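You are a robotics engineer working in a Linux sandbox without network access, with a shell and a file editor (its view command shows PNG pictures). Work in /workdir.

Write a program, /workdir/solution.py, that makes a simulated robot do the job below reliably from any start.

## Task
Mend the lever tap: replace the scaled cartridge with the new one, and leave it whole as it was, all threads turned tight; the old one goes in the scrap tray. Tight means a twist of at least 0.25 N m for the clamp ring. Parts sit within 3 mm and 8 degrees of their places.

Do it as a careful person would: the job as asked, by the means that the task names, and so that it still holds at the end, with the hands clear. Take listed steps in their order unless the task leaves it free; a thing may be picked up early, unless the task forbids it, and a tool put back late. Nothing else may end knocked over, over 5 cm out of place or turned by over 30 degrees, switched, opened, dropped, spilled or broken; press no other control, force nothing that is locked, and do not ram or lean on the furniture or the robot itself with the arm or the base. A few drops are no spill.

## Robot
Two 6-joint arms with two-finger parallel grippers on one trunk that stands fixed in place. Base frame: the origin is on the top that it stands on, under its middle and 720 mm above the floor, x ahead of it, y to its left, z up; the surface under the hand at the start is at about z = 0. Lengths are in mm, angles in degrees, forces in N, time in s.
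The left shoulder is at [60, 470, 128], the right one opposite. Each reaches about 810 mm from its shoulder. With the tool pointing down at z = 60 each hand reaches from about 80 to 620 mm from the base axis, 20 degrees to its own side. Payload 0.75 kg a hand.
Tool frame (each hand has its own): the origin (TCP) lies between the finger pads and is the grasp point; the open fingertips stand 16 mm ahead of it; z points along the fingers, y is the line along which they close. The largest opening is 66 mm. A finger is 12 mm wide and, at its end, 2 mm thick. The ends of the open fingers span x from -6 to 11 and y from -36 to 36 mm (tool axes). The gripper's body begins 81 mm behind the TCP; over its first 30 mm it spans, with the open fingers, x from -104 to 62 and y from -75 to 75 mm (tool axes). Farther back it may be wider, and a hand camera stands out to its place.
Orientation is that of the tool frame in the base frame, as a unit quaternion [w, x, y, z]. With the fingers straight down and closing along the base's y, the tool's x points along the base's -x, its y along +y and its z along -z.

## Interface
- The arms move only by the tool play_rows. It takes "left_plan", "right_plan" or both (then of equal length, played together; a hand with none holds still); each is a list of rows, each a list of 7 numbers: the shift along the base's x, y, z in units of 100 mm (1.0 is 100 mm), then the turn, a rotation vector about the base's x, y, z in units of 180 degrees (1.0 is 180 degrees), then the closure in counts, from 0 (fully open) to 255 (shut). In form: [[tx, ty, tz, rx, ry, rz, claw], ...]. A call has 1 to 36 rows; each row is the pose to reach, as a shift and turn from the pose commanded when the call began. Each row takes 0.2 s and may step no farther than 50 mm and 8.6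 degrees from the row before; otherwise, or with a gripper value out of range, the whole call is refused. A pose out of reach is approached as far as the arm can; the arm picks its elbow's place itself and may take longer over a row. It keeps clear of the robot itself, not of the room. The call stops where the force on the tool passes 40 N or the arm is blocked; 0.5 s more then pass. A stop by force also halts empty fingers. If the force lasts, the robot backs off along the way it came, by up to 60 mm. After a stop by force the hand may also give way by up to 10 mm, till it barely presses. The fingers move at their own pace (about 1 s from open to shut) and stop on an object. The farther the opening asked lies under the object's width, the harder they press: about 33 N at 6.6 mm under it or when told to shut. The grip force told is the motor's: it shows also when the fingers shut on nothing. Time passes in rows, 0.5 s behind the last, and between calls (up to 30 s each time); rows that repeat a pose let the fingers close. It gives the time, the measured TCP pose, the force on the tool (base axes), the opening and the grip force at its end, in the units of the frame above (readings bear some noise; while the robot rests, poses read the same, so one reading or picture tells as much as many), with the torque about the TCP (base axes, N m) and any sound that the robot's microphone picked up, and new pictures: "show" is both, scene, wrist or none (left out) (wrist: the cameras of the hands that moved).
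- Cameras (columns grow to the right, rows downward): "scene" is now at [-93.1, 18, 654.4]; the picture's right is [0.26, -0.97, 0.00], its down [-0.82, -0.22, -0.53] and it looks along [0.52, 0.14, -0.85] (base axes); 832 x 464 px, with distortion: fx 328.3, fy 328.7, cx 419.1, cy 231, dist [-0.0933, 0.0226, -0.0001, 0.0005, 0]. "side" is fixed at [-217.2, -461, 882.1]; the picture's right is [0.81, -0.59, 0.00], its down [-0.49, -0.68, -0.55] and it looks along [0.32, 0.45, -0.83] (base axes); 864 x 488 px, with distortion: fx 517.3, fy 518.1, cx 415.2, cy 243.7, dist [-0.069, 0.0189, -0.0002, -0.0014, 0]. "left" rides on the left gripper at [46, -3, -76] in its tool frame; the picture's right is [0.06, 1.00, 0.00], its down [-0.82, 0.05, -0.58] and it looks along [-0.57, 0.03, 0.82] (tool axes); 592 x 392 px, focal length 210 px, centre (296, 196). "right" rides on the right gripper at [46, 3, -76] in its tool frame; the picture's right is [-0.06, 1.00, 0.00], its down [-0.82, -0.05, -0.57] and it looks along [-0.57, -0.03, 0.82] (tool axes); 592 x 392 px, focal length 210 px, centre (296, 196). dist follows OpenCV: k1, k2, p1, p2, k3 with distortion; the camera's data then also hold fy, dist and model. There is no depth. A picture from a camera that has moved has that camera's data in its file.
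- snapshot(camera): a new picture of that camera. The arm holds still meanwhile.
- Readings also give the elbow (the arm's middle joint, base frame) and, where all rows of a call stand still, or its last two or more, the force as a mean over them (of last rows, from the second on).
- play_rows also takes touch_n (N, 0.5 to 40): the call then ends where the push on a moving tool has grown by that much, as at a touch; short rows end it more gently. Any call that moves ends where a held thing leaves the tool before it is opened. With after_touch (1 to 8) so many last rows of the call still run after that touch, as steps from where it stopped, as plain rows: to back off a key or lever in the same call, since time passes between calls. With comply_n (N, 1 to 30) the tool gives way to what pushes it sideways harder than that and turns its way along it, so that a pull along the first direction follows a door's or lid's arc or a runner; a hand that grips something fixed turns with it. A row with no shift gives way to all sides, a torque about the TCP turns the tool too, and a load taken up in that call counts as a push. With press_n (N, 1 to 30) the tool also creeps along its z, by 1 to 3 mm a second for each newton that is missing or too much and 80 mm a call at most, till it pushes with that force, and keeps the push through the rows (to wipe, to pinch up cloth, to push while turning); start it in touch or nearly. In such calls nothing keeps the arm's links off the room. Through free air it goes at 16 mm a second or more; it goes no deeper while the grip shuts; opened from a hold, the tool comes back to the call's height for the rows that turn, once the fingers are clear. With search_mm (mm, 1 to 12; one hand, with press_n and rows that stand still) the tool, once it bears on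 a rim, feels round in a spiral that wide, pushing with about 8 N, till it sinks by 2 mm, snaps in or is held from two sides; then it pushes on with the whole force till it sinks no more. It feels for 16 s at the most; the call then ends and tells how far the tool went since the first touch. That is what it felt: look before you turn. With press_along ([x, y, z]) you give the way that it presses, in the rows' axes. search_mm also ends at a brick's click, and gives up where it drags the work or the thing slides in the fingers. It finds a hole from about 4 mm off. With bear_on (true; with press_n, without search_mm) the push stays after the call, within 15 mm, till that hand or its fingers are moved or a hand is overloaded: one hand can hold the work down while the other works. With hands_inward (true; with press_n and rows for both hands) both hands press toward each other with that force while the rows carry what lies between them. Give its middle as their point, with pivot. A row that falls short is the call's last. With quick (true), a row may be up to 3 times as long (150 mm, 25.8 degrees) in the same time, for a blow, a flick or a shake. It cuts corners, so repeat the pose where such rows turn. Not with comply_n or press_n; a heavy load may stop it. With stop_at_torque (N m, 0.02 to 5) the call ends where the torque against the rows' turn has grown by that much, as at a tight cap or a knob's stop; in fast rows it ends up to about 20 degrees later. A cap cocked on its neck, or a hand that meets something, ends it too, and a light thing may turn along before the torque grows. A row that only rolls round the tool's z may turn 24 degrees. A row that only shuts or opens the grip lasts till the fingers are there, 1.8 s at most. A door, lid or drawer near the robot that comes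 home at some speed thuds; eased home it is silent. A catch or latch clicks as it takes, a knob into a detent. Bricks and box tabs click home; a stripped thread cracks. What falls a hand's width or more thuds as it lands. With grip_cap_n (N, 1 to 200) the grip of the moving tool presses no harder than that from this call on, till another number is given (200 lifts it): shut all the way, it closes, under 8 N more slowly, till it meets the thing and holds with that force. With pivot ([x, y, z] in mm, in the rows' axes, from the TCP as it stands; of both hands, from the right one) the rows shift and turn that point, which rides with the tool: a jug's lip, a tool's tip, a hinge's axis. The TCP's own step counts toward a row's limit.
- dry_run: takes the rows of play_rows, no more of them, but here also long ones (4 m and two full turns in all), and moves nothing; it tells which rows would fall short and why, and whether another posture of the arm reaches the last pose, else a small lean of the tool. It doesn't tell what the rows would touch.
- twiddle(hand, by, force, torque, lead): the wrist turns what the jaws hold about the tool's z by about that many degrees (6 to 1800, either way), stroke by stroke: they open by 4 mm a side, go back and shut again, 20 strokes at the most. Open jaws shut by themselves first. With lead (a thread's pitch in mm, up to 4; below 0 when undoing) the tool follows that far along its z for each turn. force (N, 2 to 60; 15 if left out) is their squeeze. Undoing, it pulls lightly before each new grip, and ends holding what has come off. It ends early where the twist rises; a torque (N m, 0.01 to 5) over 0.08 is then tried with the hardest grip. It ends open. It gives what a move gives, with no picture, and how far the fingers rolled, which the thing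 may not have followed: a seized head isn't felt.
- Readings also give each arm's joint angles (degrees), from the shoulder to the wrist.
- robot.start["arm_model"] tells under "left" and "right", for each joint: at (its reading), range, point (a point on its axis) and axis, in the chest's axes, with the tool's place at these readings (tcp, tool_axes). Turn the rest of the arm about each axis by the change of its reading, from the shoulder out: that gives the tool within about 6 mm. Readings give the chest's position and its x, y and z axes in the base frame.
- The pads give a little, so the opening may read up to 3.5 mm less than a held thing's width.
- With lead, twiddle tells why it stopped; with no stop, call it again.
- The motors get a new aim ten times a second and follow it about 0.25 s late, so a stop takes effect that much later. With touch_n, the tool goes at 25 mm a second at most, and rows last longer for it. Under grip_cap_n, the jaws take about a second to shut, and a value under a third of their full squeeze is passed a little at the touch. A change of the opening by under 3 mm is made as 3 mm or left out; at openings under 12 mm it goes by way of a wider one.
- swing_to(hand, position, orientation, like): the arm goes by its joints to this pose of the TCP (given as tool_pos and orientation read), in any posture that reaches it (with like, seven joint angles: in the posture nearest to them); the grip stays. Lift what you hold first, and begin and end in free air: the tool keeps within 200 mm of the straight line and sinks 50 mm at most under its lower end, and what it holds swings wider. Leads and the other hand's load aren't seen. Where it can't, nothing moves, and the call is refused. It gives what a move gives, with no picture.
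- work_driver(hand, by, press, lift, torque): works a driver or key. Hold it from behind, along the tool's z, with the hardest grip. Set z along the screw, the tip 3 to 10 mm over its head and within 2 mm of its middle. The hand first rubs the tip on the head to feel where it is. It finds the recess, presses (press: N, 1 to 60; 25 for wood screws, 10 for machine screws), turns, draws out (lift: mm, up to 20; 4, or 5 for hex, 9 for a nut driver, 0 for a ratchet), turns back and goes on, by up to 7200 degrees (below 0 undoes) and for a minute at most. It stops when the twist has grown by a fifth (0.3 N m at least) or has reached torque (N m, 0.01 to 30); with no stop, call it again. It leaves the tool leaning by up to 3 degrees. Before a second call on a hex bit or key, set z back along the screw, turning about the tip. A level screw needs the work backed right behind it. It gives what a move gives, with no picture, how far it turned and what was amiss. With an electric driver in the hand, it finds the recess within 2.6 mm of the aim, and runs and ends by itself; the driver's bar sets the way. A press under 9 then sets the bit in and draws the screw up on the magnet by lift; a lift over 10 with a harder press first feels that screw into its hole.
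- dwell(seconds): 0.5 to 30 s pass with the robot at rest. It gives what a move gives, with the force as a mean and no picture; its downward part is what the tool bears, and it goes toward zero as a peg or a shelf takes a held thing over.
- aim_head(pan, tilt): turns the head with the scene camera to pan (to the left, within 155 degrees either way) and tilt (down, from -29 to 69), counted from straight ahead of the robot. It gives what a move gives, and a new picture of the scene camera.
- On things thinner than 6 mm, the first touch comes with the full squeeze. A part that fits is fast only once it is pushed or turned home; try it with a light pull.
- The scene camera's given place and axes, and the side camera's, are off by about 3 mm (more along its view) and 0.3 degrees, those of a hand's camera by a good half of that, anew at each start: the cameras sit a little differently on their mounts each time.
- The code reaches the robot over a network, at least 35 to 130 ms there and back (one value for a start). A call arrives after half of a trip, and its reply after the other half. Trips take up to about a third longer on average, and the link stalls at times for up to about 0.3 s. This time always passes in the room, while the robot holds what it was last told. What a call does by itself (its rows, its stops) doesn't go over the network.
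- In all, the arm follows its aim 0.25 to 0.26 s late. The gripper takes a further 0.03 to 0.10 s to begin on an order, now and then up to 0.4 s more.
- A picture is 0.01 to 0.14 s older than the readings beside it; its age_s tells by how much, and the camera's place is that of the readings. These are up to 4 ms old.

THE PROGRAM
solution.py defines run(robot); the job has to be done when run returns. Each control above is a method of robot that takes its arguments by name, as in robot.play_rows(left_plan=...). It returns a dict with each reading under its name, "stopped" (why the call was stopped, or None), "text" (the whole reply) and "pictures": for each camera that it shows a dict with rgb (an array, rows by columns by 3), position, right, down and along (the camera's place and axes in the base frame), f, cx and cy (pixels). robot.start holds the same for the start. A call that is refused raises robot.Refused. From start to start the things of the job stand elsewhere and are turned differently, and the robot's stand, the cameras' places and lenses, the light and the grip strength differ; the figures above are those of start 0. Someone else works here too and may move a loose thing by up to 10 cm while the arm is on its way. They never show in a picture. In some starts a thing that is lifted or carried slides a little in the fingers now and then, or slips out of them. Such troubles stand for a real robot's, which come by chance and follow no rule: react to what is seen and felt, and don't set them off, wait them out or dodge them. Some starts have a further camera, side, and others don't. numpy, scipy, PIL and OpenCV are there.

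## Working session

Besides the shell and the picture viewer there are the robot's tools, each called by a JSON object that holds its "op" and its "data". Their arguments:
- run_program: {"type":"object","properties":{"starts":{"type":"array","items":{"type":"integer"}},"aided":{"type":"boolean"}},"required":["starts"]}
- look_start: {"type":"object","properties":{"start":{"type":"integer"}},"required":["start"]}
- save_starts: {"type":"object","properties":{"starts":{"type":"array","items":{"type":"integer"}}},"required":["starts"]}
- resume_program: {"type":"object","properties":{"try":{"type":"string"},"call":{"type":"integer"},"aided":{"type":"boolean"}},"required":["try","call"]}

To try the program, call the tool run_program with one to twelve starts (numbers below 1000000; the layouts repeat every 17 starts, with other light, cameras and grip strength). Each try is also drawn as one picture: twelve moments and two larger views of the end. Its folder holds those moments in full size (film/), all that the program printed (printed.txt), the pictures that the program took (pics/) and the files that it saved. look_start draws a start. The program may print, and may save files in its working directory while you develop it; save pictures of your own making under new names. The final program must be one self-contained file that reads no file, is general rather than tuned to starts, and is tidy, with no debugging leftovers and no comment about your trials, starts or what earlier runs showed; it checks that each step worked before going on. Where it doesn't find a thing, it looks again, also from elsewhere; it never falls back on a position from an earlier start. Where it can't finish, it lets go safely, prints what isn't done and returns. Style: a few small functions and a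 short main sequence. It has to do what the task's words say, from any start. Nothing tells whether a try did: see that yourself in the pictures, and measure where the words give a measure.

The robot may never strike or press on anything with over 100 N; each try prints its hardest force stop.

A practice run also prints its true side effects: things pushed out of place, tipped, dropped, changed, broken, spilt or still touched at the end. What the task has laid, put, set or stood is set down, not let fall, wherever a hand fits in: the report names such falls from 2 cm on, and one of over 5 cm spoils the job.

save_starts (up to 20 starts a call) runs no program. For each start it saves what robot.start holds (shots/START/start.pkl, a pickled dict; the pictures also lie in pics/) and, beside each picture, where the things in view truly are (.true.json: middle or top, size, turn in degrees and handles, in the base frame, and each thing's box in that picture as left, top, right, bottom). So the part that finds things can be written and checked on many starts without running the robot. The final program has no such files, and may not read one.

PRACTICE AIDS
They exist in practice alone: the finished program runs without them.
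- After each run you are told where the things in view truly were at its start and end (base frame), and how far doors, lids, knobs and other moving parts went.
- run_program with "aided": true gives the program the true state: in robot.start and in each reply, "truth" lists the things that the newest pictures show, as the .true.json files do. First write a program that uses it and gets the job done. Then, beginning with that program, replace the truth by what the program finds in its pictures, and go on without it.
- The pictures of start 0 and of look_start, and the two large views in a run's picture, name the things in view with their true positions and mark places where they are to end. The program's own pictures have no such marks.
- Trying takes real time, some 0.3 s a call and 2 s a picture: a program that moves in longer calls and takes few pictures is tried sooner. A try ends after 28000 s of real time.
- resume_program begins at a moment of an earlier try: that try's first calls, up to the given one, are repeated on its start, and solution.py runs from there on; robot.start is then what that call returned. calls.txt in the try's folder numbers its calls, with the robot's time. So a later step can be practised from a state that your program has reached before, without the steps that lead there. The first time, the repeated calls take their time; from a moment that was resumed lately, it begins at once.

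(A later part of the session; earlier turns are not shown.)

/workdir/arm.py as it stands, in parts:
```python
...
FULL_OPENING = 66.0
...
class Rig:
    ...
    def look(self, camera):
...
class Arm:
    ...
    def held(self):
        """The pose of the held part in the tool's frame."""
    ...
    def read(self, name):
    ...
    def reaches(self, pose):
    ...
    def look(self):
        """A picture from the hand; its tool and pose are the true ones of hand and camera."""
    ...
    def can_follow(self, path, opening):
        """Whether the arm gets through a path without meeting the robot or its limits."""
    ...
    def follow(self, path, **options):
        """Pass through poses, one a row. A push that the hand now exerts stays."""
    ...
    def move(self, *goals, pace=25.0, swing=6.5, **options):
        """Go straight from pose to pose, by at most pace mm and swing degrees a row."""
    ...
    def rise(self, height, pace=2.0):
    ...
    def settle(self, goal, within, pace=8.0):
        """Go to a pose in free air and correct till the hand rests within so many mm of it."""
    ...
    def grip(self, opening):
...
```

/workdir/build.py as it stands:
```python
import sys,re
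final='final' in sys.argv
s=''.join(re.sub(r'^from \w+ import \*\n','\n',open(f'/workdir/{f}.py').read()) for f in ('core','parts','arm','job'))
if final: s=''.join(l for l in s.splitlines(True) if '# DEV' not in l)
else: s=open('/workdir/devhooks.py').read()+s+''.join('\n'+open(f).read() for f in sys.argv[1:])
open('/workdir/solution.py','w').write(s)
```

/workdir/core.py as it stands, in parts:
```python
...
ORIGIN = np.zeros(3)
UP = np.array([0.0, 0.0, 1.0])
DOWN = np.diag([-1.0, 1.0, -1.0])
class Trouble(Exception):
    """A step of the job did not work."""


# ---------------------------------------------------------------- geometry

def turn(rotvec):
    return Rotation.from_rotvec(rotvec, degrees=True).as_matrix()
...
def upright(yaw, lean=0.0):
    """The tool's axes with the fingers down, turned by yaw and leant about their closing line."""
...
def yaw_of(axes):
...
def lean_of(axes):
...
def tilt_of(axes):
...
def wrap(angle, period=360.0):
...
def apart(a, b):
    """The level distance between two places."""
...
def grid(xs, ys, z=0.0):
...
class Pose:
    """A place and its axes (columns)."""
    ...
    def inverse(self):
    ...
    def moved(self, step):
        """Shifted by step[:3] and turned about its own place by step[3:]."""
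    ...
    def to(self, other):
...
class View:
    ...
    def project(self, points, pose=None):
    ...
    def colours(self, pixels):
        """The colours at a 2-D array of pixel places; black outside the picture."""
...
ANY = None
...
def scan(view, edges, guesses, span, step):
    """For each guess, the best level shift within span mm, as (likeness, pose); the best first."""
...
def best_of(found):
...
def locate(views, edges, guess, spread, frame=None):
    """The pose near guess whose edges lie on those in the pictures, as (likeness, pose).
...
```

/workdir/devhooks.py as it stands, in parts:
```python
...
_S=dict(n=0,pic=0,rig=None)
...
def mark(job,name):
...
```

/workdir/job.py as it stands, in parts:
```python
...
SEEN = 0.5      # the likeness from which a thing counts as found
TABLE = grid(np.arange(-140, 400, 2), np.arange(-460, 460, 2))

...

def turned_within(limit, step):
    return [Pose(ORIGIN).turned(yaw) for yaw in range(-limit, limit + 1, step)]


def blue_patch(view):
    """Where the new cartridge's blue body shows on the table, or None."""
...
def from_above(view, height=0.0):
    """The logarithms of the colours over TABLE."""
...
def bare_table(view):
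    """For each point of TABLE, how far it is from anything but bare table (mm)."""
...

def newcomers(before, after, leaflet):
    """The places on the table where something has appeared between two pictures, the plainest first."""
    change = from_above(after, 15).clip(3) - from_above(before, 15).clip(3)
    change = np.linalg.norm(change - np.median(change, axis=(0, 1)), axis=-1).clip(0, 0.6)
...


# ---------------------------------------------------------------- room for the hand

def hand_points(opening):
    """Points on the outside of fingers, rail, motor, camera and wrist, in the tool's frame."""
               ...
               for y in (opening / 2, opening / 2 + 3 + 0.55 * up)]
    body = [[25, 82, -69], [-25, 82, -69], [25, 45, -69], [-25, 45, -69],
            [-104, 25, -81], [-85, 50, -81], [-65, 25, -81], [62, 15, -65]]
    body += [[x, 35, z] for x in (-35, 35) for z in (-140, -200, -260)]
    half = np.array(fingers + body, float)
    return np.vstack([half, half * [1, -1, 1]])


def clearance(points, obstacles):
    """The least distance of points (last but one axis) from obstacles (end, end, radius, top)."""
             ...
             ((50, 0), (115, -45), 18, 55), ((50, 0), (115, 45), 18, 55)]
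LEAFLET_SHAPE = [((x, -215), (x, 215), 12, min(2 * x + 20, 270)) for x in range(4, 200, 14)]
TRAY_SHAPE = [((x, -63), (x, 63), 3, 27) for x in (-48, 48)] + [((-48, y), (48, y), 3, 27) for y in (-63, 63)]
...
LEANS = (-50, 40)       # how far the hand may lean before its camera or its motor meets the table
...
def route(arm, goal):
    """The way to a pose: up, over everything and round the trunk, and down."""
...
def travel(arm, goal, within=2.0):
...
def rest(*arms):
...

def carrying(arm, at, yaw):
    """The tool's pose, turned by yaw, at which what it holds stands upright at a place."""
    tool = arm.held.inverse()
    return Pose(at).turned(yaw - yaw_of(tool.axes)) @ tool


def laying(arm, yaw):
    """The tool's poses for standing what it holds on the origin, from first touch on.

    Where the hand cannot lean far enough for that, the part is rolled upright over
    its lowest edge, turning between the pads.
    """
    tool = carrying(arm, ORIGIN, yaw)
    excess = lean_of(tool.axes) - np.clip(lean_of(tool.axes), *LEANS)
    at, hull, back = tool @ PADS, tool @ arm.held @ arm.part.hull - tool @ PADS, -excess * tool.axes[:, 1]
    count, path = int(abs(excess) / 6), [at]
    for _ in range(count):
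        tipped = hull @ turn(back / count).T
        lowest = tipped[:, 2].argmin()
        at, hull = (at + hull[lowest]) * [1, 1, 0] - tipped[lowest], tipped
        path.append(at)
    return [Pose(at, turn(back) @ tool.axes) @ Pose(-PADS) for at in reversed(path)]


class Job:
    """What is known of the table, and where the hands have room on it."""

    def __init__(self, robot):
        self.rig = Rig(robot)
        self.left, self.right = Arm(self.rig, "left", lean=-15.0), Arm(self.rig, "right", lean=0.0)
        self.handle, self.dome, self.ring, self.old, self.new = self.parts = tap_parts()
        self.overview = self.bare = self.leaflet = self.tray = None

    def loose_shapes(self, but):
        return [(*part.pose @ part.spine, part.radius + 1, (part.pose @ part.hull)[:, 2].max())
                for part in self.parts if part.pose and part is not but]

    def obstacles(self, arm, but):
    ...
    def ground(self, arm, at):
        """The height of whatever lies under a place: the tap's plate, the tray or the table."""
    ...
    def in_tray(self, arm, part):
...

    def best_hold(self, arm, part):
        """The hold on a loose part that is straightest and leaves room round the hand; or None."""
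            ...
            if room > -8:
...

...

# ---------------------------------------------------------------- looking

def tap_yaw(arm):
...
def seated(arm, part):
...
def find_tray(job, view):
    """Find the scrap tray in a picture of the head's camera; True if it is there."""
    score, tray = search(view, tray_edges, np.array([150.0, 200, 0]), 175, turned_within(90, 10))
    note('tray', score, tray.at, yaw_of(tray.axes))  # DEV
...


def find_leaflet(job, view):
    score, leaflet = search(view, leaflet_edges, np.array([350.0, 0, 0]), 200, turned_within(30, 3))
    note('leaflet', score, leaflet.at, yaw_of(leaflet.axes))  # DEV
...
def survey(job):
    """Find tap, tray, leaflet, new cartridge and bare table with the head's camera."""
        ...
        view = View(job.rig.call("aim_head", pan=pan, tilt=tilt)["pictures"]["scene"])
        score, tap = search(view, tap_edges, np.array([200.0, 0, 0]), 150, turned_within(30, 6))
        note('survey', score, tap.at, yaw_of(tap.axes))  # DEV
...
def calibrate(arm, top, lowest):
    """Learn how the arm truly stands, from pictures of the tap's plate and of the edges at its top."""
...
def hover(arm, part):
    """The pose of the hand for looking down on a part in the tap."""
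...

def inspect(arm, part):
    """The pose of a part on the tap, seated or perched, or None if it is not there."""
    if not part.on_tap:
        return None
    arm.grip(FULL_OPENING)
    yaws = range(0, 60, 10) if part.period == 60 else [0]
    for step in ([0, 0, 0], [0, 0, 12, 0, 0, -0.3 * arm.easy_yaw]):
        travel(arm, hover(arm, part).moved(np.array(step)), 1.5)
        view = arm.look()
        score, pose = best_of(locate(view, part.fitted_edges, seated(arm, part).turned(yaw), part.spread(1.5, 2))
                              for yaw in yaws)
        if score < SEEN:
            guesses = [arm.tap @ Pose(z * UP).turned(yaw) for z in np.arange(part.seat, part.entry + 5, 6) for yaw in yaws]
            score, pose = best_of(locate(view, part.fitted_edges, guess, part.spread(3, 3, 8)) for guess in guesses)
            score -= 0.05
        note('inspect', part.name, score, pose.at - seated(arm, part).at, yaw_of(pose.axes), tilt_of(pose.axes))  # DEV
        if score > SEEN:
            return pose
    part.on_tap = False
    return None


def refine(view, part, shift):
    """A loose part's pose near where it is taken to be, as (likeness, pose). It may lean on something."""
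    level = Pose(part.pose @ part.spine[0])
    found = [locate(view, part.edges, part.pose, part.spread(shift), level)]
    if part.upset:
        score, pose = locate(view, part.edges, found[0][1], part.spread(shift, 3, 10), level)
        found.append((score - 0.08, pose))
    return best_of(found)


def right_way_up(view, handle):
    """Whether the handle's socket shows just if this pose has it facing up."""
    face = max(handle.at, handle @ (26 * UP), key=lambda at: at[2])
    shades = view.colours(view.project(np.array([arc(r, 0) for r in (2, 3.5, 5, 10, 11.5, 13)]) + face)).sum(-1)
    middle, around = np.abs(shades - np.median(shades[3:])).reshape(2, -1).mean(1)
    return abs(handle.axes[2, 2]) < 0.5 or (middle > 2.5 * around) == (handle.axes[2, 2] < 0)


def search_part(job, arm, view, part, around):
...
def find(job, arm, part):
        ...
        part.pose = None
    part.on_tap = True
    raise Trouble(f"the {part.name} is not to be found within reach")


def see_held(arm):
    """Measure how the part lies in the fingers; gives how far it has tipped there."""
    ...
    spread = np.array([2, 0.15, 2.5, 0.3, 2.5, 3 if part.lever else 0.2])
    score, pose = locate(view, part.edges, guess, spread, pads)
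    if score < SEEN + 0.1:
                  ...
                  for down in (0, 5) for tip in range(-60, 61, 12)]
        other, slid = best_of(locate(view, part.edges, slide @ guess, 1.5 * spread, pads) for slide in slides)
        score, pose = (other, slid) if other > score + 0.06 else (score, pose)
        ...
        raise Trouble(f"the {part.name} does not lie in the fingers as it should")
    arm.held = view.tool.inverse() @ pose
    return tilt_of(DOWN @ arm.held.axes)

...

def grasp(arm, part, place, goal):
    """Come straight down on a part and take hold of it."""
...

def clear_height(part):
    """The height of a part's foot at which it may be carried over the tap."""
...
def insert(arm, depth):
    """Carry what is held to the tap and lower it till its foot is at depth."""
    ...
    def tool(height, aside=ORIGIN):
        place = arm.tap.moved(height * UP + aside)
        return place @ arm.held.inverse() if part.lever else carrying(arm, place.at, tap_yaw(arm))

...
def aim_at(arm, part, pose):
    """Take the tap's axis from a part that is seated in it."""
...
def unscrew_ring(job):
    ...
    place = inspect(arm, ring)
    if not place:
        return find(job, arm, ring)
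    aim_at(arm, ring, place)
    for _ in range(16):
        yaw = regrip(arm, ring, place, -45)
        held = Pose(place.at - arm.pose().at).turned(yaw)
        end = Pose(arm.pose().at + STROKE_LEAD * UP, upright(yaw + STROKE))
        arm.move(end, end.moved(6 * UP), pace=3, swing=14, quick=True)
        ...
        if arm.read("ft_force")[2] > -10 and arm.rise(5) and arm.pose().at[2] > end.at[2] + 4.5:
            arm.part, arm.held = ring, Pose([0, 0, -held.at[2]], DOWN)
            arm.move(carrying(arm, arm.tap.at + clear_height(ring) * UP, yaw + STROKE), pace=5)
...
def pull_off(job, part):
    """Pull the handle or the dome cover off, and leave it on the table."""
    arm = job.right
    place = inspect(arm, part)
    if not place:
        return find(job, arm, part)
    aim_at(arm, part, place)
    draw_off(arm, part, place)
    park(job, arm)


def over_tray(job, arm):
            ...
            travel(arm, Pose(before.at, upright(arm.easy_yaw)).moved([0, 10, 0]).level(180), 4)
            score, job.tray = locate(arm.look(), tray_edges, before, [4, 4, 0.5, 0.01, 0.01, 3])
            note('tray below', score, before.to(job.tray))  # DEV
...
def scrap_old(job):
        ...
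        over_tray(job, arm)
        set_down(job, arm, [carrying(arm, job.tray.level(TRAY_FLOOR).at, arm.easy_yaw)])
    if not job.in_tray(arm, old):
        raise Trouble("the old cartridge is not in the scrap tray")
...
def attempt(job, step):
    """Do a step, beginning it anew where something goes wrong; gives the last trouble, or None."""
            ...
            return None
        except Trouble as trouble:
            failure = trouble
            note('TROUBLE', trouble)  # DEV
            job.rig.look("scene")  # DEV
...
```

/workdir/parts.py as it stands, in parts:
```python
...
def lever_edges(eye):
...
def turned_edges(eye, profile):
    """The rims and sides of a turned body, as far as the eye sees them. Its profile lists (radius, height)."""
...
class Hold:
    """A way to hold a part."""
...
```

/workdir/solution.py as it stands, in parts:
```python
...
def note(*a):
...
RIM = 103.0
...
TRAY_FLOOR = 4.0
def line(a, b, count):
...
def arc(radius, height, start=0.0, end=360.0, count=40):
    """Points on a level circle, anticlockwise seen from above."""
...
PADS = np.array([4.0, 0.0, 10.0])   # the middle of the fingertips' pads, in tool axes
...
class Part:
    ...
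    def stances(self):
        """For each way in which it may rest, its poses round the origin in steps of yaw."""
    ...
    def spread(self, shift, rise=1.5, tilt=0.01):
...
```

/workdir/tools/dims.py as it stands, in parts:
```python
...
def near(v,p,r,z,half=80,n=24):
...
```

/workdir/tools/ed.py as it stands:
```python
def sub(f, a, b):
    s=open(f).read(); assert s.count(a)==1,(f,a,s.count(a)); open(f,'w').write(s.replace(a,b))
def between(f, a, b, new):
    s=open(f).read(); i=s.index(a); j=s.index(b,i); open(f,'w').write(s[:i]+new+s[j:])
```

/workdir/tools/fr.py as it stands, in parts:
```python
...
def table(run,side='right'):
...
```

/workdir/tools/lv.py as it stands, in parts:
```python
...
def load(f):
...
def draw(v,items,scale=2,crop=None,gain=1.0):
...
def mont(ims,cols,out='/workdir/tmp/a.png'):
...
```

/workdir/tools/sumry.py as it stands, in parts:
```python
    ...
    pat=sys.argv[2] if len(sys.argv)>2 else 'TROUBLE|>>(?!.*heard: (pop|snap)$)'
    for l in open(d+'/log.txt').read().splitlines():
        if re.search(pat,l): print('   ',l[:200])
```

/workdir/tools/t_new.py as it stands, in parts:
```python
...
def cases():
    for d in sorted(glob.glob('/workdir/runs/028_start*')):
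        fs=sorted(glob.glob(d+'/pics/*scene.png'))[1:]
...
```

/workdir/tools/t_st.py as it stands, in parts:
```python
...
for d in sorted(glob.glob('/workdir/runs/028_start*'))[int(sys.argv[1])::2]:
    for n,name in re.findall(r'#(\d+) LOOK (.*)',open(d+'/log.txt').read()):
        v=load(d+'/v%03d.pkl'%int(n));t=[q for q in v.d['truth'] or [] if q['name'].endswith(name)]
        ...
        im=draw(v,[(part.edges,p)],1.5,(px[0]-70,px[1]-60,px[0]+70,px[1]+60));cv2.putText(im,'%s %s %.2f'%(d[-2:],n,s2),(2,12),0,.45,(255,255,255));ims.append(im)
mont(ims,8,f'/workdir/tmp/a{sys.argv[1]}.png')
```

```bash
cd /workdir && python3 - <<'E'
import sys; sys.path.insert(0,'tools')
from ed import *
J='job.py'
between(J,'TABLE = grid(','def turned_within(','''TABLE = grid(np.arange(-140, 480, 2), np.arange(-560, 560, 2))


def search(views, edges, around, radius, poses):
    """The best of some poses of a thing, shifted to within radius of a place, as (likeness, pose)."""
    count = int(radius / 37) + 1
    steps = np.linspace(-radius, radius, 2 * count + 1)[1::2]
    guesses = [pose.moved(around + offset) for offset in grid(steps, steps).reshape(-1, 3) for pose in poses]
    found = scan(views[0], edges, guesses, radius / count, max(2, views[0].pose.at[2] / 200))
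    return best_of(locate(views, edges, pose, [2, 2, 0.5, 0.01, 0.01, 4], Pose(pose.at)) for _, pose in found[:4])


''')
between(J,'def newcomers(','# ---------------------------------------------------------------- room','''def newcomers(before, after, known):
    """The places where something has appeared between two pictures, the plainest first.

    known lists the corners of things that do not count.
    """
    change = from_above(after, 15).clip(3) - from_above(before, 15).clip(3)
    change = np.linalg.norm(change - np.median(change, axis=(0, 1)), axis=-1).clip(0, 0.6)
    change *= np.where(bare_table(before) > 0, 1, 0.4) * (bare_table(after) < 6)
    free, eye = np.ones(change.shape, np.uint8), after.pose.at
    for corners in known:
        shadow = eye + (corners - eye) * (eye[2] - 15) / (eye[2] - corners[:, 2:])
        cv2.fillConvexPoly(free, cv2.convexHull(np.int32((shadow - TABLE[0, 0])[:, 1::-1] / 2)), 0)
    change = cv2.GaussianBlur(change * cv2.erode(free, np.ones((7, 7))), (0, 0), 6)
    peaks = (change == cv2.dilate(change, np.ones((35, 35)))) & (change > 0.06)
    return TABLE[peaks][np.argsort(-change[peaks])]


''')
between(J,'    body = [[25, 82','    half = np','''    body = [[x, y, -69] for x in (-25, 0, 25) for y in (0, 22, 44, 63, 82)] + [[62, 0, -65], [62, 15, -65]]
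    body += [[x, y, -81] for x, y in ((-104, 0), (-104, 25), (-95, 38), (-85, 50), (-65, 25), (-80, 0), (-50, 10))]
    body += [[x, 35, z] for x in (-35, 35) for z in (-140, -200, -260)]
''')
sub(J,'''LEAFLET_SHAPE =''','''LEAFLET_CORNERS = np.array([[x, y, z] for x, z in ((0, 0), (130, 265), (180, 0)) for y in (-210, 210)], float)
LEAFLET_SHAPE =''')
between(J,'def carrying(','class Job:','''def carrying(arm, at, yaw):
    """The tool's pose, turned by yaw, at which what it holds stands upright at a place."""
    return Pose(at).turned(yaw - yaw_of(arm.hold.tool.axes)) @ arm.hold.tool


def laying(arm, yaw):
    """The tool's poses for putting what it holds on the origin, from first touch on, and the part's pose then.

    From a rough hold the part is left as it hangs, else upright. Where the hand cannot lean
    far enough for that, the part is rolled over its lowest edge, turning between the pads.
    """
    if arm.hold.rough:
        place = Pose(ORIGIN, upright(yaw, lean_of(arm.pose().axes))) @ arm.held
        place = place.moved(-np.r_[(place @ arm.part.spine[0])[:2], (place @ arm.part.hull)[:, 2].min()])
        return [place @ arm.hold.tool], place
    tool = carrying(arm, ORIGIN, yaw)
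    place, at, excess = tool @ arm.held, tool @ PADS, lean_of(tool.axes) - np.clip(lean_of(tool.axes), *LEANS)
    hull, back, count, path = place @ arm.part.hull - at, -excess * tool.axes[:, 1], int(abs(excess) / 6), [at]
    for _ in range(count):
        tipped = hull @ turn(back / count).T
        lowest = tipped[:, 2].argmin()
        at, hull = (at + hull[lowest]) * [1, 1, 0] - tipped[lowest], tipped
        path.append(at)
    return [Pose(at, turn(back) @ tool.axes) @ Pose(-PADS) for at in reversed(path)], place


def levelled(place, hold):
    """A hold on a part, with the fingers' closing line made level; None if the hand cannot lean so."""
    tool = place @ hold.tool
    twist, lean = abs(tool.axes[2, 1]), lean_of(tool.axes)
    if twist > 0.6 or not LEANS[0] - 4 < lean < LEANS[1] + 4:
        return None
    tool = Pose(tool @ PADS, upright(yaw_of(tool.axes), lean)) @ Pose(-PADS)
    return Hold(place.inverse() @ tool, hold.width, hold.rough or twist > 0.2)


''')
sub(J,'''        self.overview = self.bare = self.leaflet = self.tray = None
''','''        self.overview = self.bare = self.leaflet = self.tray = None
        self.failed_grasps = []
''')
between(J,'    def best_hold(','# ---------------------------------------------------------------- looking','''    def effort(self, arm, part, hold):
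        """How awkward a hold is for the arm, and how far it is from the one for fitting the part."""
        goal = part.pose @ hold.tool
        effort = 0.03 * abs(arm.yaw(goal.axes) - arm.easy_yaw)
        effort += 25 * sum(np.abs(goal.to(failed)).max() < 18 for failed in self.failed_grasps)
        if hold.rough:
            return effort + 65 + 0.15 * abs(lean_of(goal.axes))
        lean, spin = abs(lean_of(hold.tool.axes)), wrap(yaw_of(hold.tool.axes) - 90, 180 if part.upset else 360)
        return effort + 0.3 * lean + 8 * (lean > 1) + 30 * abs(hold.tool.axes[2, 1]) + 0.1 * abs(spin) * (part.lever > 0)

    def best_hold(self, arm, part):
        """The hold on a loose part that is easiest and leaves room round the hand; or None."""
        holds, ranked = list(filter(None, (levelled(part.pose, hold) for hold in part.holds()))), []
        hands = np.array([part.pose @ hold.tool @ hand_points(hold.width + 20) for hold in holds])
        for hold, room in zip(holds, clearance(hands, self.obstacles(arm, part))):
            if room > -8:
                ranked.append((min(room, 20, 3 * room - 12) - self.effort(arm, part, hold), hold))
        for merit, hold in sorted(ranked, key=lambda entry: -entry[0]):
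            goal = part.pose @ hold.tool
            if arm.reaches(goal) and arm.can_follow(route(arm, goal), FULL_OPENING):
                note('grasp plan', part.name, yaw_of(goal.axes), lean_of(goal.axes), 'hold', yaw_of(hold.tool.axes), lean_of(hold.tool.axes), hold.width, hold.rough, merit, 'room', clearance(goal @ hand_points(hold.width + 20), self.obstacles(arm, part)))  # DEV
                return hold
        return None

    def parking(self, arm, user):
        """How to lay what an arm holds on a bare spot with room all round, where the arm user gets at it."""
        part, ranked = arm.part, []
        cells = np.argwhere((self.bare[::5, ::5] > 35) & (apart(TABLE[::5, ::5], arm.shoulder) < 530)) * 5
        spots = TABLE[tuple(cells.T)]
        effort = 0.02 * apart(spots, arm.tap.at) + 0.2 * (np.abs(apart(spots, user.shoulder) - 310) - 110).clip(0)
        effort += 0.06 * (240 - apart(spots, ORIGIN)).clip(0)
        for turned in range(-135, 181, 45):
            path, place = laying(arm, arm.easy_yaw + turned)
            spine = place @ line(*part.spine, 3) * [1, 1, 0]
            bare = np.min([np.roll(self.bare, (-at[:2] / 2).astype(int), (0, 1))[tuple(cells.T)] for at in spine], 0)
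            points = np.vstack([*(tool @ hand_points(FULL_OPENING) for tool in {path[0], path[-1]}),
                                *(arc(24, 0, count=8) + at for at in spine)])
            room = np.minimum(clearance(spots[:, None] + points, self.obstacles(arm, part)), 0.6 * (bare - 25))
            awkward = abs(abs(turned) - 90 * (abs(lean_of(path[0].axes)) > 30))
            awkward += 0.5 * abs(wrap(yaw_of(place.axes) + 90 - user.easy_yaw)) if part.lever else 0
            merit = np.where(room > 5, np.minimum(room, 24) - effort - 0.1 * awkward, -np.inf)
            ranked += [(merit[k], [tool.moved(spots[k]) for tool in path], place.moved(spots[k]))
                       for k in np.argsort(-merit)[:8] if merit[k] > -np.inf]
        for merit, path, place in sorted(ranked, key=lambda entry: -entry[0]):
            if all(map(arm.reaches, path)) and arm.can_follow(route(arm, path[0]) + path[1:], FULL_OPENING):
                note('parking', part.name, path[-1].at, yaw_of(path[0].axes), lean_of(path[0].axes), len(path), merit)  # DEV
                return path, place
        raise Trouble(f"there is no room on the table for the {part.name}")


''')
sub(J,'search(view, tray_edges, np.array([150.0, 200, 0]), 175,','search([view], tray_edges, np.array([150.0, 200, 0]), 200,')
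sub(J,'search(view, leaflet_edges, np.array([350.0, 0, 0]), 200,','search([view], leaflet_edges, np.array([350.0, 0, 0]), 220,')
sub(J,'search(view, tap_edges, np.array([200.0, 0, 0]), 150,','search([view], tap_edges, np.array([200.0, 0, 0]), 175,')
between(J,'def inspect(','def see_held(','''def inspect(arm, part):
    """The pose of a part on the tap, seated or perched, or None if it is not there."""
    views, yaws = [], range(0, 60, 10) if part.period == 60 else [0]
    for step in ([0, 0, 0], [0, 0, 12, 0, 0, -0.3 * arm.easy_yaw]) if part.on_tap else ():
        arm.grip(FULL_OPENING)
        travel(arm, hover(arm, part).moved(np.array(step)), 1.5)
        views.append(arm.look())
        score, pose = best_of(locate(views[-1:], part.fitted_edges, seated(arm, part).turned(yaw), part.spread(1.5, 2))
                              for yaw in yaws)
        if score < SEEN and views[1:]:
            heights = np.arange(part.seat, part.entry + 5, 6)
            guesses = [arm.tap @ Pose(z * UP).turned(yaw) for z in heights for yaw in yaws]
            score, pose = best_of(locate(views, part.fitted_edges, guess, part.spread(3, 3, 8)) for guess in guesses)
        note('inspect', part.name, score, pose.at - seated(arm, part).at, yaw_of(pose.axes), tilt_of(pose.axes))  # DEV
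        if score > SEEN:
            return pose
    part.on_tap = False
    return None


def refine(views, part, guess, shift):
    """A loose part's pose near a guess, as (likeness, pose). An upset part may lean on something."""
    level = Pose(guess @ part.spine[0])
    found = [locate(views, part.edges, guess, part.spread(shift), level)]
    if part.upset:
        score, pose = locate(views, part.edges, found[0][1], part.spread(shift, 3, 10), level)
        found.append((score - 0.05, pose))
    return best_of(found)


def right_way_up(view, handle):
    """Whether the handle's socket shows just if this pose has it facing up."""
    face = max(handle.at, handle @ (26 * UP), key=lambda at: at[2])
    spots = np.array([arc(r, 0) for r in (2, 3.5, 5, 10, 11.5, 13)]) @ handle.axes.T + face
    shades = view.colours(view.project(spots)).sum(-1)
    middle, around = np.abs(shades - np.median(shades[3:])).reshape(2, -1).mean(1)
    return abs(handle.axes[2, 2]) < 0.7 or (middle > 2.5 * around) == (handle.axes[2, 2] < 0)


def search_part(job, arm, views, part, around):
    """The best of the poses in which a part may lie near a place, as (likeness, pose)."""
    found, radius = [], 36 if part.upset else 72
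    for level in {job.ground(arm, around + offset) for offset in (ORIGIN, *arc(radius / 2, 0, count=8))}:
        for poses in part.stances():
            _, pose = search(views, part.edges, np.r_[around[:2], level], radius, poses)
            if pose and job.ground(arm, pose @ part.spine[0]) == level:
                score, pose = refine(views, part, pose, 2)
                if not (part.lever and part.upset) or right_way_up(views[0], pose):
                    found.append((score - 0.04 * (5 < tilt_of(poses[0].axes) % 90 < 85), pose))
    return best_of(found)


def sight(job, arm, views, part, around):
    """Look in pictures for a loose part, where it was last seen or near a place; True if it is there."""
    score, pose = refine(views, part, part.pose, 4) if part.pose and not part.upset else (0.0, None)
    if score < SEEN + 0.1:
        score, pose = best_of([(score, pose), search_part(job, arm, views, part, around)])
    note('sight', part.name, score, pose and pose.at, pose and yaw_of(pose.axes), pose and tilt_of(pose.axes))  # DEV
    others = job.loose_shapes(part) + [(arm.tap.at, arm.tap.at, 28, RIM)]
    seen = score > SEEN - 0.05 * part.upset and clearance(pose @ part.spine[:1], others) > 0
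    part.pose, part.upset = (pose, tilt_of(pose.axes) > 3) if seen else (None, part.upset)
    return seen


def viewpoints(at, axes, height):
    """Two poses of the tool at a height from which its camera has a place in clear view."""
    eye, rays = axes @ [46, 0, -76], np.array([[-0.22, 0.1, 1], [-0.38, -0.1, 1]]) @ axes.T
    return [Pose(at * [1, 1, 0] - eye + ray * (height + eye[2]) / ray[2], axes) for ray in rays]


def look_at(job, arm, part, at):
    """Bring the hand's camera over a place and look for a part there; for an upset one from two sides."""
    hold = part.pose and not part.upset and job.best_hold(arm, part)
    choices = [[(part.pose @ hold.tool).level(124)]] if hold else []
    choices += [viewpoints(at, upright(arm.easy_yaw + turned, lean), height)[:1 + part.upset]
                for lean, height, turned in product((0, -15, -30), (130, 180), (0, -45, 45, -90, 90))]
    for stations in choices:
        room = clearance(np.vstack([pose @ hand_points(FULL_OPENING) for pose in stations]), job.obstacles(arm, part))
        if room > 15 and all(arm.reaches(pose) and arm.can_follow(route(arm, pose), FULL_OPENING) for pose in stations):
            views = []
            for station in stations:
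                travel(arm, station, 3)
                views.append(arm.look())
            return sight(job, arm, views, part, at)
    return False


def likely_places(job, arm, part):
    """Where to look for a loose part: where it was, where the table has changed, where the tap hides it."""
    if part.pose:
        yield part.pose @ part.spine[0]
    part.upset = True
    rest(job.left, job.right)
    view = job.rig.look("scene")
    find_leaflet(job, view)
    known = [other.pose @ other.hull for other in job.parts if other.pose]
    known += [seated(arm, other) @ other.hull for other in job.parts]
    known += [job.leaflet @ LEAFLET_CORNERS] if job.leaflet else []
    note('newcomers', *newcomers(job.overview, view, known)[:6])  # DEV
    yield from newcomers(job.overview, view, known)[:4]
    yield from arm.tap @ [[55, 0, 0], [15, -105, 0], [15, -165, 0], [-70, 0, 0]]


def find(job, arm, part):
    """Find a loose part and make sure of it by a second look from close by; gives the hold for taking it."""
    arm.grip(FULL_OPENING)
    for at in likely_places(job, arm, part):
        hold = look_at(job, arm, part, at) and job.best_hold(arm, part)
        if hold:
            travel(arm, (part.pose @ hold.tool).level((part.pose @ part.hull)[:, 2].max() + 28), 1.5)
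            score, pose = refine([arm.look()], part, part.pose, 2)
            note('close', part.name, score, part.pose.to(pose))  # DEV
            if score > SEEN - 0.15 * part.upset and apart(pose.at, part.pose.at) < 8:
                part.pose = part.pose.moved(pose @ part.spine[0] - part.pose @ part.spine[0]) if part.upset else pose
                return hold
        elif part is job.old and part.pose and job.in_tray(arm, part):
            return None
        part.pose = None
    raise Trouble(f"the {part.name} is not to be found within reach")


''')
sub(J,'locate(view, part.edges, guess, spread, pads)','locate([view], part.edges, guess, spread, pads)')
sub(J,'locate(view, part.edges, slide','locate([view], part.edges, slide')
sub(J,'    arm.held = view.tool.inverse() @ pose\n','    arm.hold = replace(arm.hold, tool=pose.inverse() @ view.tool)\n')
between(J,'def grasp(','def clear_height(','''def grasp(arm, part, place, hold):
    """Come straight down on a part and take hold of it."""
    goal, loose = place @ hold.tool, hold.rough or tilt_of(place.axes) > 3
    arm.grip(hold.width + 20)
    arm.settle(goal.level(max(arm.pose().at[2] - 1, goal.at[2])), 1.5)
    arm.settle(goal, 1.6 if loose else 0.8)
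    opening = arm.grip(0)
    note('grasp', part.name, opening, goal.to(arm.pose()))  # DEV
    if not (3 < opening < hold.width + 12 if hold.rough else -3 < opening - hold.width < (8 if loose else 3)):
        raise Trouble(f"the fingers missed the {part.name}")
    arm.part, arm.hold, part.pose = part, hold, None


def take(job, arm, part, hold):
    """Lift a part off the table, and a little away from whatever is nearest."""
    job.failed_grasps.append(part.pose @ hold.tool)
    grasp(arm, part, part.pose, hold)
    job.failed_grasps.pop()
    start, obstacles = arm.pose().moved(8 * UP), job.obstacles(arm, part)
    points = np.vstack([hand_points(hold.width), arm.held @ arc(20, 0, count=8)])
    step = max([ORIGIN, *arc(12, 0, count=8)], key=lambda step: min(clearance(start.moved(step) @ points, obstacles), 12))
    arm.move(start, start.moved(step), pace=6)


def fetch(job, arm, part):
    """Find a loose part and give the hold for it. If it is out of reach, the other hand brings it near."""
    with suppress(Lost):
        return find(job, arm, part)
    helper = job.left if arm is job.right else job.right
    rest(arm)
    if not helper.offsets.any():
        calibrate(helper, [], 195)
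    hold = find(job, helper, part)
    if hold:
        take(job, helper, part, hold)
        set_down(job, helper, *job.parking(helper, arm))
    rest(helper)
    return find(job, arm, part)


def stand_up(job, arm, part):
    """Move a loose part till it stands where the hand can take it as it is fitted; gives that hold."""
    for _ in range(5):
        hold = fetch(job, arm, part)
        if not hold:
            return None
        askew = part.lever and abs(wrap(yaw_of(hold.tool.axes) - 90)) > 45
        if not (hold.rough or askew or abs(lean_of(hold.tool.axes)) > 3):
            return hold
        take(job, arm, part, hold)
        park(job, arm)
    raise Trouble(f"there is no way to take the {part.name} straight")


def pick_up(job, arm, part):
    hold = stand_up(job, arm, part)
    if hold:
        take(job, arm, part, hold)


def set_down(job, arm, path, place):
    """Lower what is held till it touches, lay it along a path to a place, let go, and see that it stays."""
    part, first, rough = arm.part, path[0], arm.hold.rough
    travel(arm, first.moved((18 + 30 * rough) * UP))
    for _ in range(6 if rough else 3):
        arm.move(first.moved(-10 * UP), pace=2, touch_n=6)
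        if arm.pose().at[2] < first.at[2] + 10:
            break
    else:
        raise Trouble(f"something is in the way of the {part.name}")
    note('down', part.name, first.to(arm.pose()))  # DEV
    if path[1:]:
        shift = arm.pose().at - first.at
        arm.follow([pose.moved(shift) for pose in path[1:]])
        note('rolled', path[-1].to(arm.pose()), arm.read('ft_force'), arm.read('opening'))  # DEV
    arm.grip(arm.hold.width + 20)
    part.pose, part.upset = place, rough or abs(lean_of(first.axes)) > 20
    arm.rise(part.height - part.tips + 14, pace=8)
    if not part.upset and not sight(job, arm, [arm.look()], part, place.at):
        part.pose, part.upset = place, True
        fetch(job, arm, part)


def park(job, arm):
    """Leave what is held on the table."""
    patch = job.new.pose and not job.new.upset and blue_patch(job.rig.look("scene"))
    if patch and apart(patch.at, job.new.pose.at) > 25:
        job.new.pose = patch
    set_down(job, arm, *job.parking(arm, arm))


def perched(arm, part, place):
    return tilt_of(place.axes) > 3 or place.at[2] > seated(arm, part).at[2] + 12


def draw_off(arm, part, place):
    """Take hold of a part on the tap and pull it straight up till it is clear."""
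    low = part.period == 60 and perched(arm, part, place)
    goal = part.grasp(place.at - 5 * low * UP, tap_yaw(arm), arm.lean)
    grasp(arm, part, place, Hold(place.inverse() @ goal, part.width + 3 * low, low))
    start, height = arm.pose(), arm.tap.at[2] + clear_height(part) + 6 - place.at[2]
    arm.move(start.moved(height * UP), pace=5)
    note('pull', part.name, arm.pose().at - start.at, arm.read('opening'), arm.read('ft_force'))  # DEV
    if arm.pose().at[2] < start.at[2] + height - 18:
        arm.grip(part.width + 20)
        raise Trouble(f"the {part.name} does not come off")


''')
sub('core.py','''    """A step of the job did not work."""
''','''    """A step of the job did not work."""


class Lost(Trouble):
    """A part is not to be found where the hand can take it."""
''')
sub(J,'raise Trouble(f"the {part.name} is not to be found within reach")','raise Lost(f"the {part.name} is not to be found within reach")')
sub(J,'place @ arm.held.inverse() if','place @ arm.hold.tool if')
sub(J,'''    if not place:
        return find(job, arm, ring)
''','''    if not place or perched(arm, ring, place):
        return pull_off(job, ring)
''')
sub(J,'''        held = Pose(place.at - arm.pose().at).turned(yaw)
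''','''        hold = Hold(Pose((arm.pose().at - place.at) * UP, DOWN), ring.width)
''')
sub(J,'arm.part, arm.held = ring, Pose([0, 0, -held.at[2]], DOWN)','arm.part, arm.hold = ring, hold')
sub(J,'''    """Pull the handle or the dome cover off, and leave it on the table."""
    arm = job.right
    place = inspect(arm, part)
    if not place:
        return find(job, arm, part)
    aim_at(arm, part, place)
    draw_off(arm, part, place)
    park(job, arm)
''','''    """Pull a part off the tap, and leave it standing on the table."""
    arm = job.right
    place = inspect(arm, part)
    if place:
        aim_at(arm, part, place)
        draw_off(arm, part, place)
        park(job, arm)
    if part.upset or not place:
        stand_up(job, arm, part)
''')
sub(J,'locate(arm.look(), tray_edges','locate([arm.look()], tray_edges')
sub(J,'''        set_down(job, arm, [carrying(arm, job.tray.level(TRAY_FLOOR).at, arm.easy_yaw)])
''','''        tool = carrying(arm, job.tray.level(TRAY_FLOOR).at, arm.easy_yaw)
        set_down(job, arm, [tool], Pose(tool @ arm.held.at))
''')
sub(J,'''        except Trouble as trouble:
            failure = trouble
''','''        except Trouble as trouble:
            failure = trouble
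''')
E
grep -n "on_tap" job.py arm.py; python3 build.py; python3 -m pyflakes solution.py 2>&1 | head
```

```text
job.py:325:    for step in ([0, 0, 0], [0, 0, 12, 0, 0, -0.3 * arm.easy_yaw]) if part.on_tap else ():
job.py:338:    part.on_tap = False
job.py:672:    ring.on_tap = arm.read("opening") > ring.width - 6
job.py:726:    if ring.on_tap:
arm.py:108:        part.on_tap, part.upset = apart(self.pose() @ self.held.at, self.tap.at) < 45, True
python3.13: No module named pyflakes
```

```bash
cd /workdir && python3 - <<'E'
import sys; sys.path.insert(0,'tools')
from ed import *
J='job.py'
sub(J,'''    arm.grip(FULL_OPENING)
    for at in likely_places(job, arm, part):''','''    arm.grip(FULL_OPENING)
    part.on_tap = False
    for at in likely_places(job, arm, part):''')
sub(J,'''    raise Lost(''','''    part.on_tap = True
    raise Lost(''')
sub(J,'''        raise Trouble(f"the fingers missed the {part.name}")
''','''        part.on_tap &= opening > hold.width - 6
        raise Trouble(f"the fingers missed the {part.name}")
''')
E
cat > tools/exp_tumble.py <<'E'
_sight = sight
def sight(job, arm, views, part, around):
    t = [q for q in _S['truth'] or [] if q['name'].endswith(part.name) or part.name == 'old cartridge' and q['name'].startswith('scaled')]
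    seen = _sight(job, arm, views, part, around)
    if t: note('   truth', t[0]['centre'], 'tilt', t[0].get('tilt'), 'seen' if seen else 'NOT SEEN')
    return seen
def run(robot):
    job = Job(robot); mark(job, 'exp'); arm = job.right
    rng = np.random.default_rng(int(abs(sum(robot.start['right_tool_pos']) * 1000)))
    survey(job); calibrate(arm, [(arc(19.4, 147.5, -60, 240), ANY)], 195)
    real = globals()['park']
    def drop(job, arm):
        part = arm.part; goal = job.parking(arm, arm)[0][-1]
        lean = rng.uniform(45, 75)
        travel(arm, goal.level(200), 6)
        arm.move(Pose([*goal.at[:2], 200], upright(yaw_of(goal.axes), -lean)))
        arm.move(arm.pose().level(rng.uniform(100, 170)))
        arm.grip(66); arm.move(goal.level(200))
        note('DROP', part.name, goal.at)
        globals()['park'] = real
    for part, step in ((job.handle, lambda: pull_off(job, job.handle)), (job.dome, lambda: pull_off(job, job.dome)),
                 (job.new, lambda: (job.new.upset or (pick_up(job, arm, job.new), park(job, arm)), stand_up(job, arm, job.new)))):
        globals()['park'] = drop
        note('RESULT', part.name, attempt(job, step))
    rest(arm)
E
python3 build.py tools/exp_tumble.py && cd tools && python3 - <<'E'
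from lv import *
import time,solution as S
S.note=lambda *a:print(*map(S._f,a))
s0=pickle.load(open('/workdir/shots/0/start.pkl','rb'))
class R: start=s0
for d,ns,name,at in (('030_start25',(40,77),'handle',[54,-64,0]),('030_start53',(396,410),'handle',[320,-205,0])):
    vs=[load(f'/workdir/runs/{d}/v%03d.pkl'%n) for n in ns]
    job=Job(R);arm=job.right;arm.tap=vs[0].tap;part=job.handle;part.upset=True;t0=time.time()
    S._sight(job,arm,vs,part,np.array(at,float));print(time.time()-t0)
    mont([draw(v,[(part.edges,part.pose)],2,(0,0,400,200)) for v in vs],2,f'/workdir/tmp/{d}.png')
mont([cv2.imread(f'/workdir/tmp/030_start{k}.png') for k in (25,53)],1)
E
```

```text
sight handle 0.73 [41.0 -63.6 30.9] 18.16 140.73
12.321643590927124
sight handle 0.53 [323.3 -232.8 16.4] 61.48 61.04
12.441922903060913
```

View /workdir/tmp/a.png

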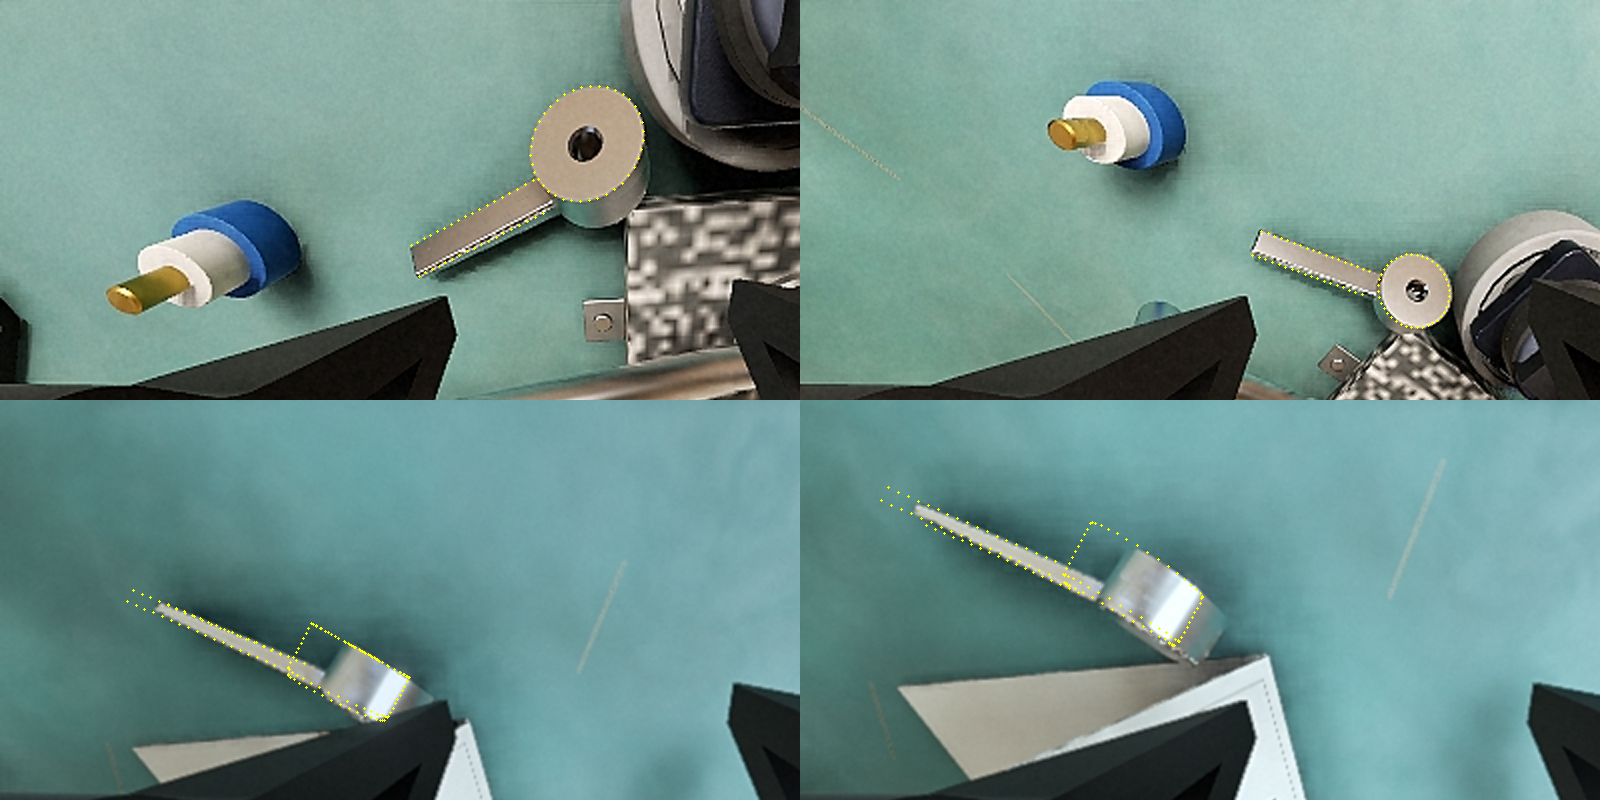

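```bash
cd /workdir && python3 - <<'E'
import sys; sys.path.insert(0,'tools')
from ed import *
between('parts.py','def lever_edges(','def turned_edges(','''def lever_edges(eye):
    """The long edges of the handle's lever that show, and its end."""
    ends = [([x, -94, tip], [x, -26, root]) for x in (7.6, -7.6) for tip, root in ((29.5, 23.8), (26.3, 17.3))
            if (eye[2] > 24) == (root > 20) or np.sign(x) * eye[0] > 0.6 * np.linalg.norm(eye)]
    across = np.cross(eye / np.linalg.norm(eye), [0, 1, 0]) * [5, 0, 0.8]
    ends.append(([0, -94, 28] + across, [0, -94, 28] - across))
    return [(line(a, b, 18), ANY) for a, b in ends]


''')
E
python3 build.py tools/exp_tumble.py && cd tools && cat > t_two.py <<'E'
from lv import *
import time,solution as S,re,glob
S.note=lambda *a:None
s0=pickle.load(open('/workdir/shots/0/start.pkl','rb'))
class R: start=s0
C=[('030_start25',(40,77),'handle',[54,-64,0],140),('030_start53',(396,410),'handle',[320,-205,0],90)]
for d in sorted(glob.glob('/workdir/runs/028_start*')):
    L=re.findall(r'#(\d+) LOOK (.*)',open(d+'/log.txt').read())
    for name in sys.argv[2:]:
        ns=[int(n) for n,m in L if m==name]
        if len(ns)<2: continue
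        t=[q for q in pickle.load(open(d+'/v%03d.pkl'%ns[0],'rb'))['truth'] or [] if q['name'].endswith(name)]
        if t and t[0]['centre'][2]>0 and t[0]['tilt']:
            c=np.array(t[0]['centre'],float)
            C.append((d.split('/')[-1],ns,name,c,t[0]['tilt']))
ims=[]
for d,ns,name,at,tilt in C[int(sys.argv[1])::2]:
    vs=[load(f'/workdir/runs/{d}/v%03d.pkl'%n) for n in ns]
    job=Job(R);arm=job.right;arm.tap=vs[0].tap;part=[p for p in job.parts if p.name==name][0];part.upset=True;t0=time.time()
    at=np.array(at,float)
    if name=='handle' and '028' in d:
        at=max((search_part(job,arm,vs,part,at+o) for o in [np.zeros(3)]),key=lambda e:e[0])[1]@part.spine[0]
    sc,p=search_part(job,arm,vs,part,at)
    print(d,name,tilt,'| %.2f'%sc,'%.0f'%tilt_of(p.axes),'%.0fs'%(time.time()-t0),flush=True)
    v=vs[1];px=v.project(p@[0,-37*(part.lever>0),13]).astype(int).clip([70,60],[520,330])
    im=draw(v,[(part.edges,p)],1.9,(px[0]-70,px[1]-60,px[0]+70,px[1]+60));cv2.putText(im,'%s t%d %.2f %d'%(d[-2:],tilt,sc,tilt_of(p.axes)),(2,12),0,.45,(255,255,255));ims.append(im)
mont(ims,6,f'/workdir/tmp/a{sys.argv[1]}.png')
E
(python3 t_two.py 0 handle "dome cover" "clamp ring" > ../tmp/o0 & python3 t_two.py 1 handle "dome cover" "clamp ring"> ../tmp/o1; wait); cat ../tmp/o0 ../tmp/o1; python3 -c "
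from lv import *
mont([cv2.imread(f'/workdir/tmp/a{k}.png') for k in (0,1)],1)"
```

```text
030_start25 handle 140 | 0.66 135 19s
028_start0 handle 149 | 0.46 164 39s
028_start18 dome cover 180 | 0.68 180 4s
028_start24 handle 177 | 0.71 178 41s
028_start28 handle 177 | 0.82 178 37s
028_start3 handle 177 | 0.77 178 33s
028_start30 dome cover 180 | 0.70 180 3s
028_start4 dome cover 180 | 0.69 180 3s
028_start6 dome cover 180 | 0.71 180 3s
030_start53 handle 90 | 0.50 62 19s
028_start0 dome cover 180 | 0.74 180 5s
028_start19 handle 177 | 0.56 178 38s
028_start25 dome cover 90 | 0.59 90 5s
028_start28 dome cover 102 | 0.37 90 4s
028_start3 clamp ring 43 | 0.85 43 4s
028_start4 handle 90 | 0.42 90 40s
028_start6 handle 90 | 0.46 90 38s
028_start6 clamp ring 96 | 0.67 90 4s
```

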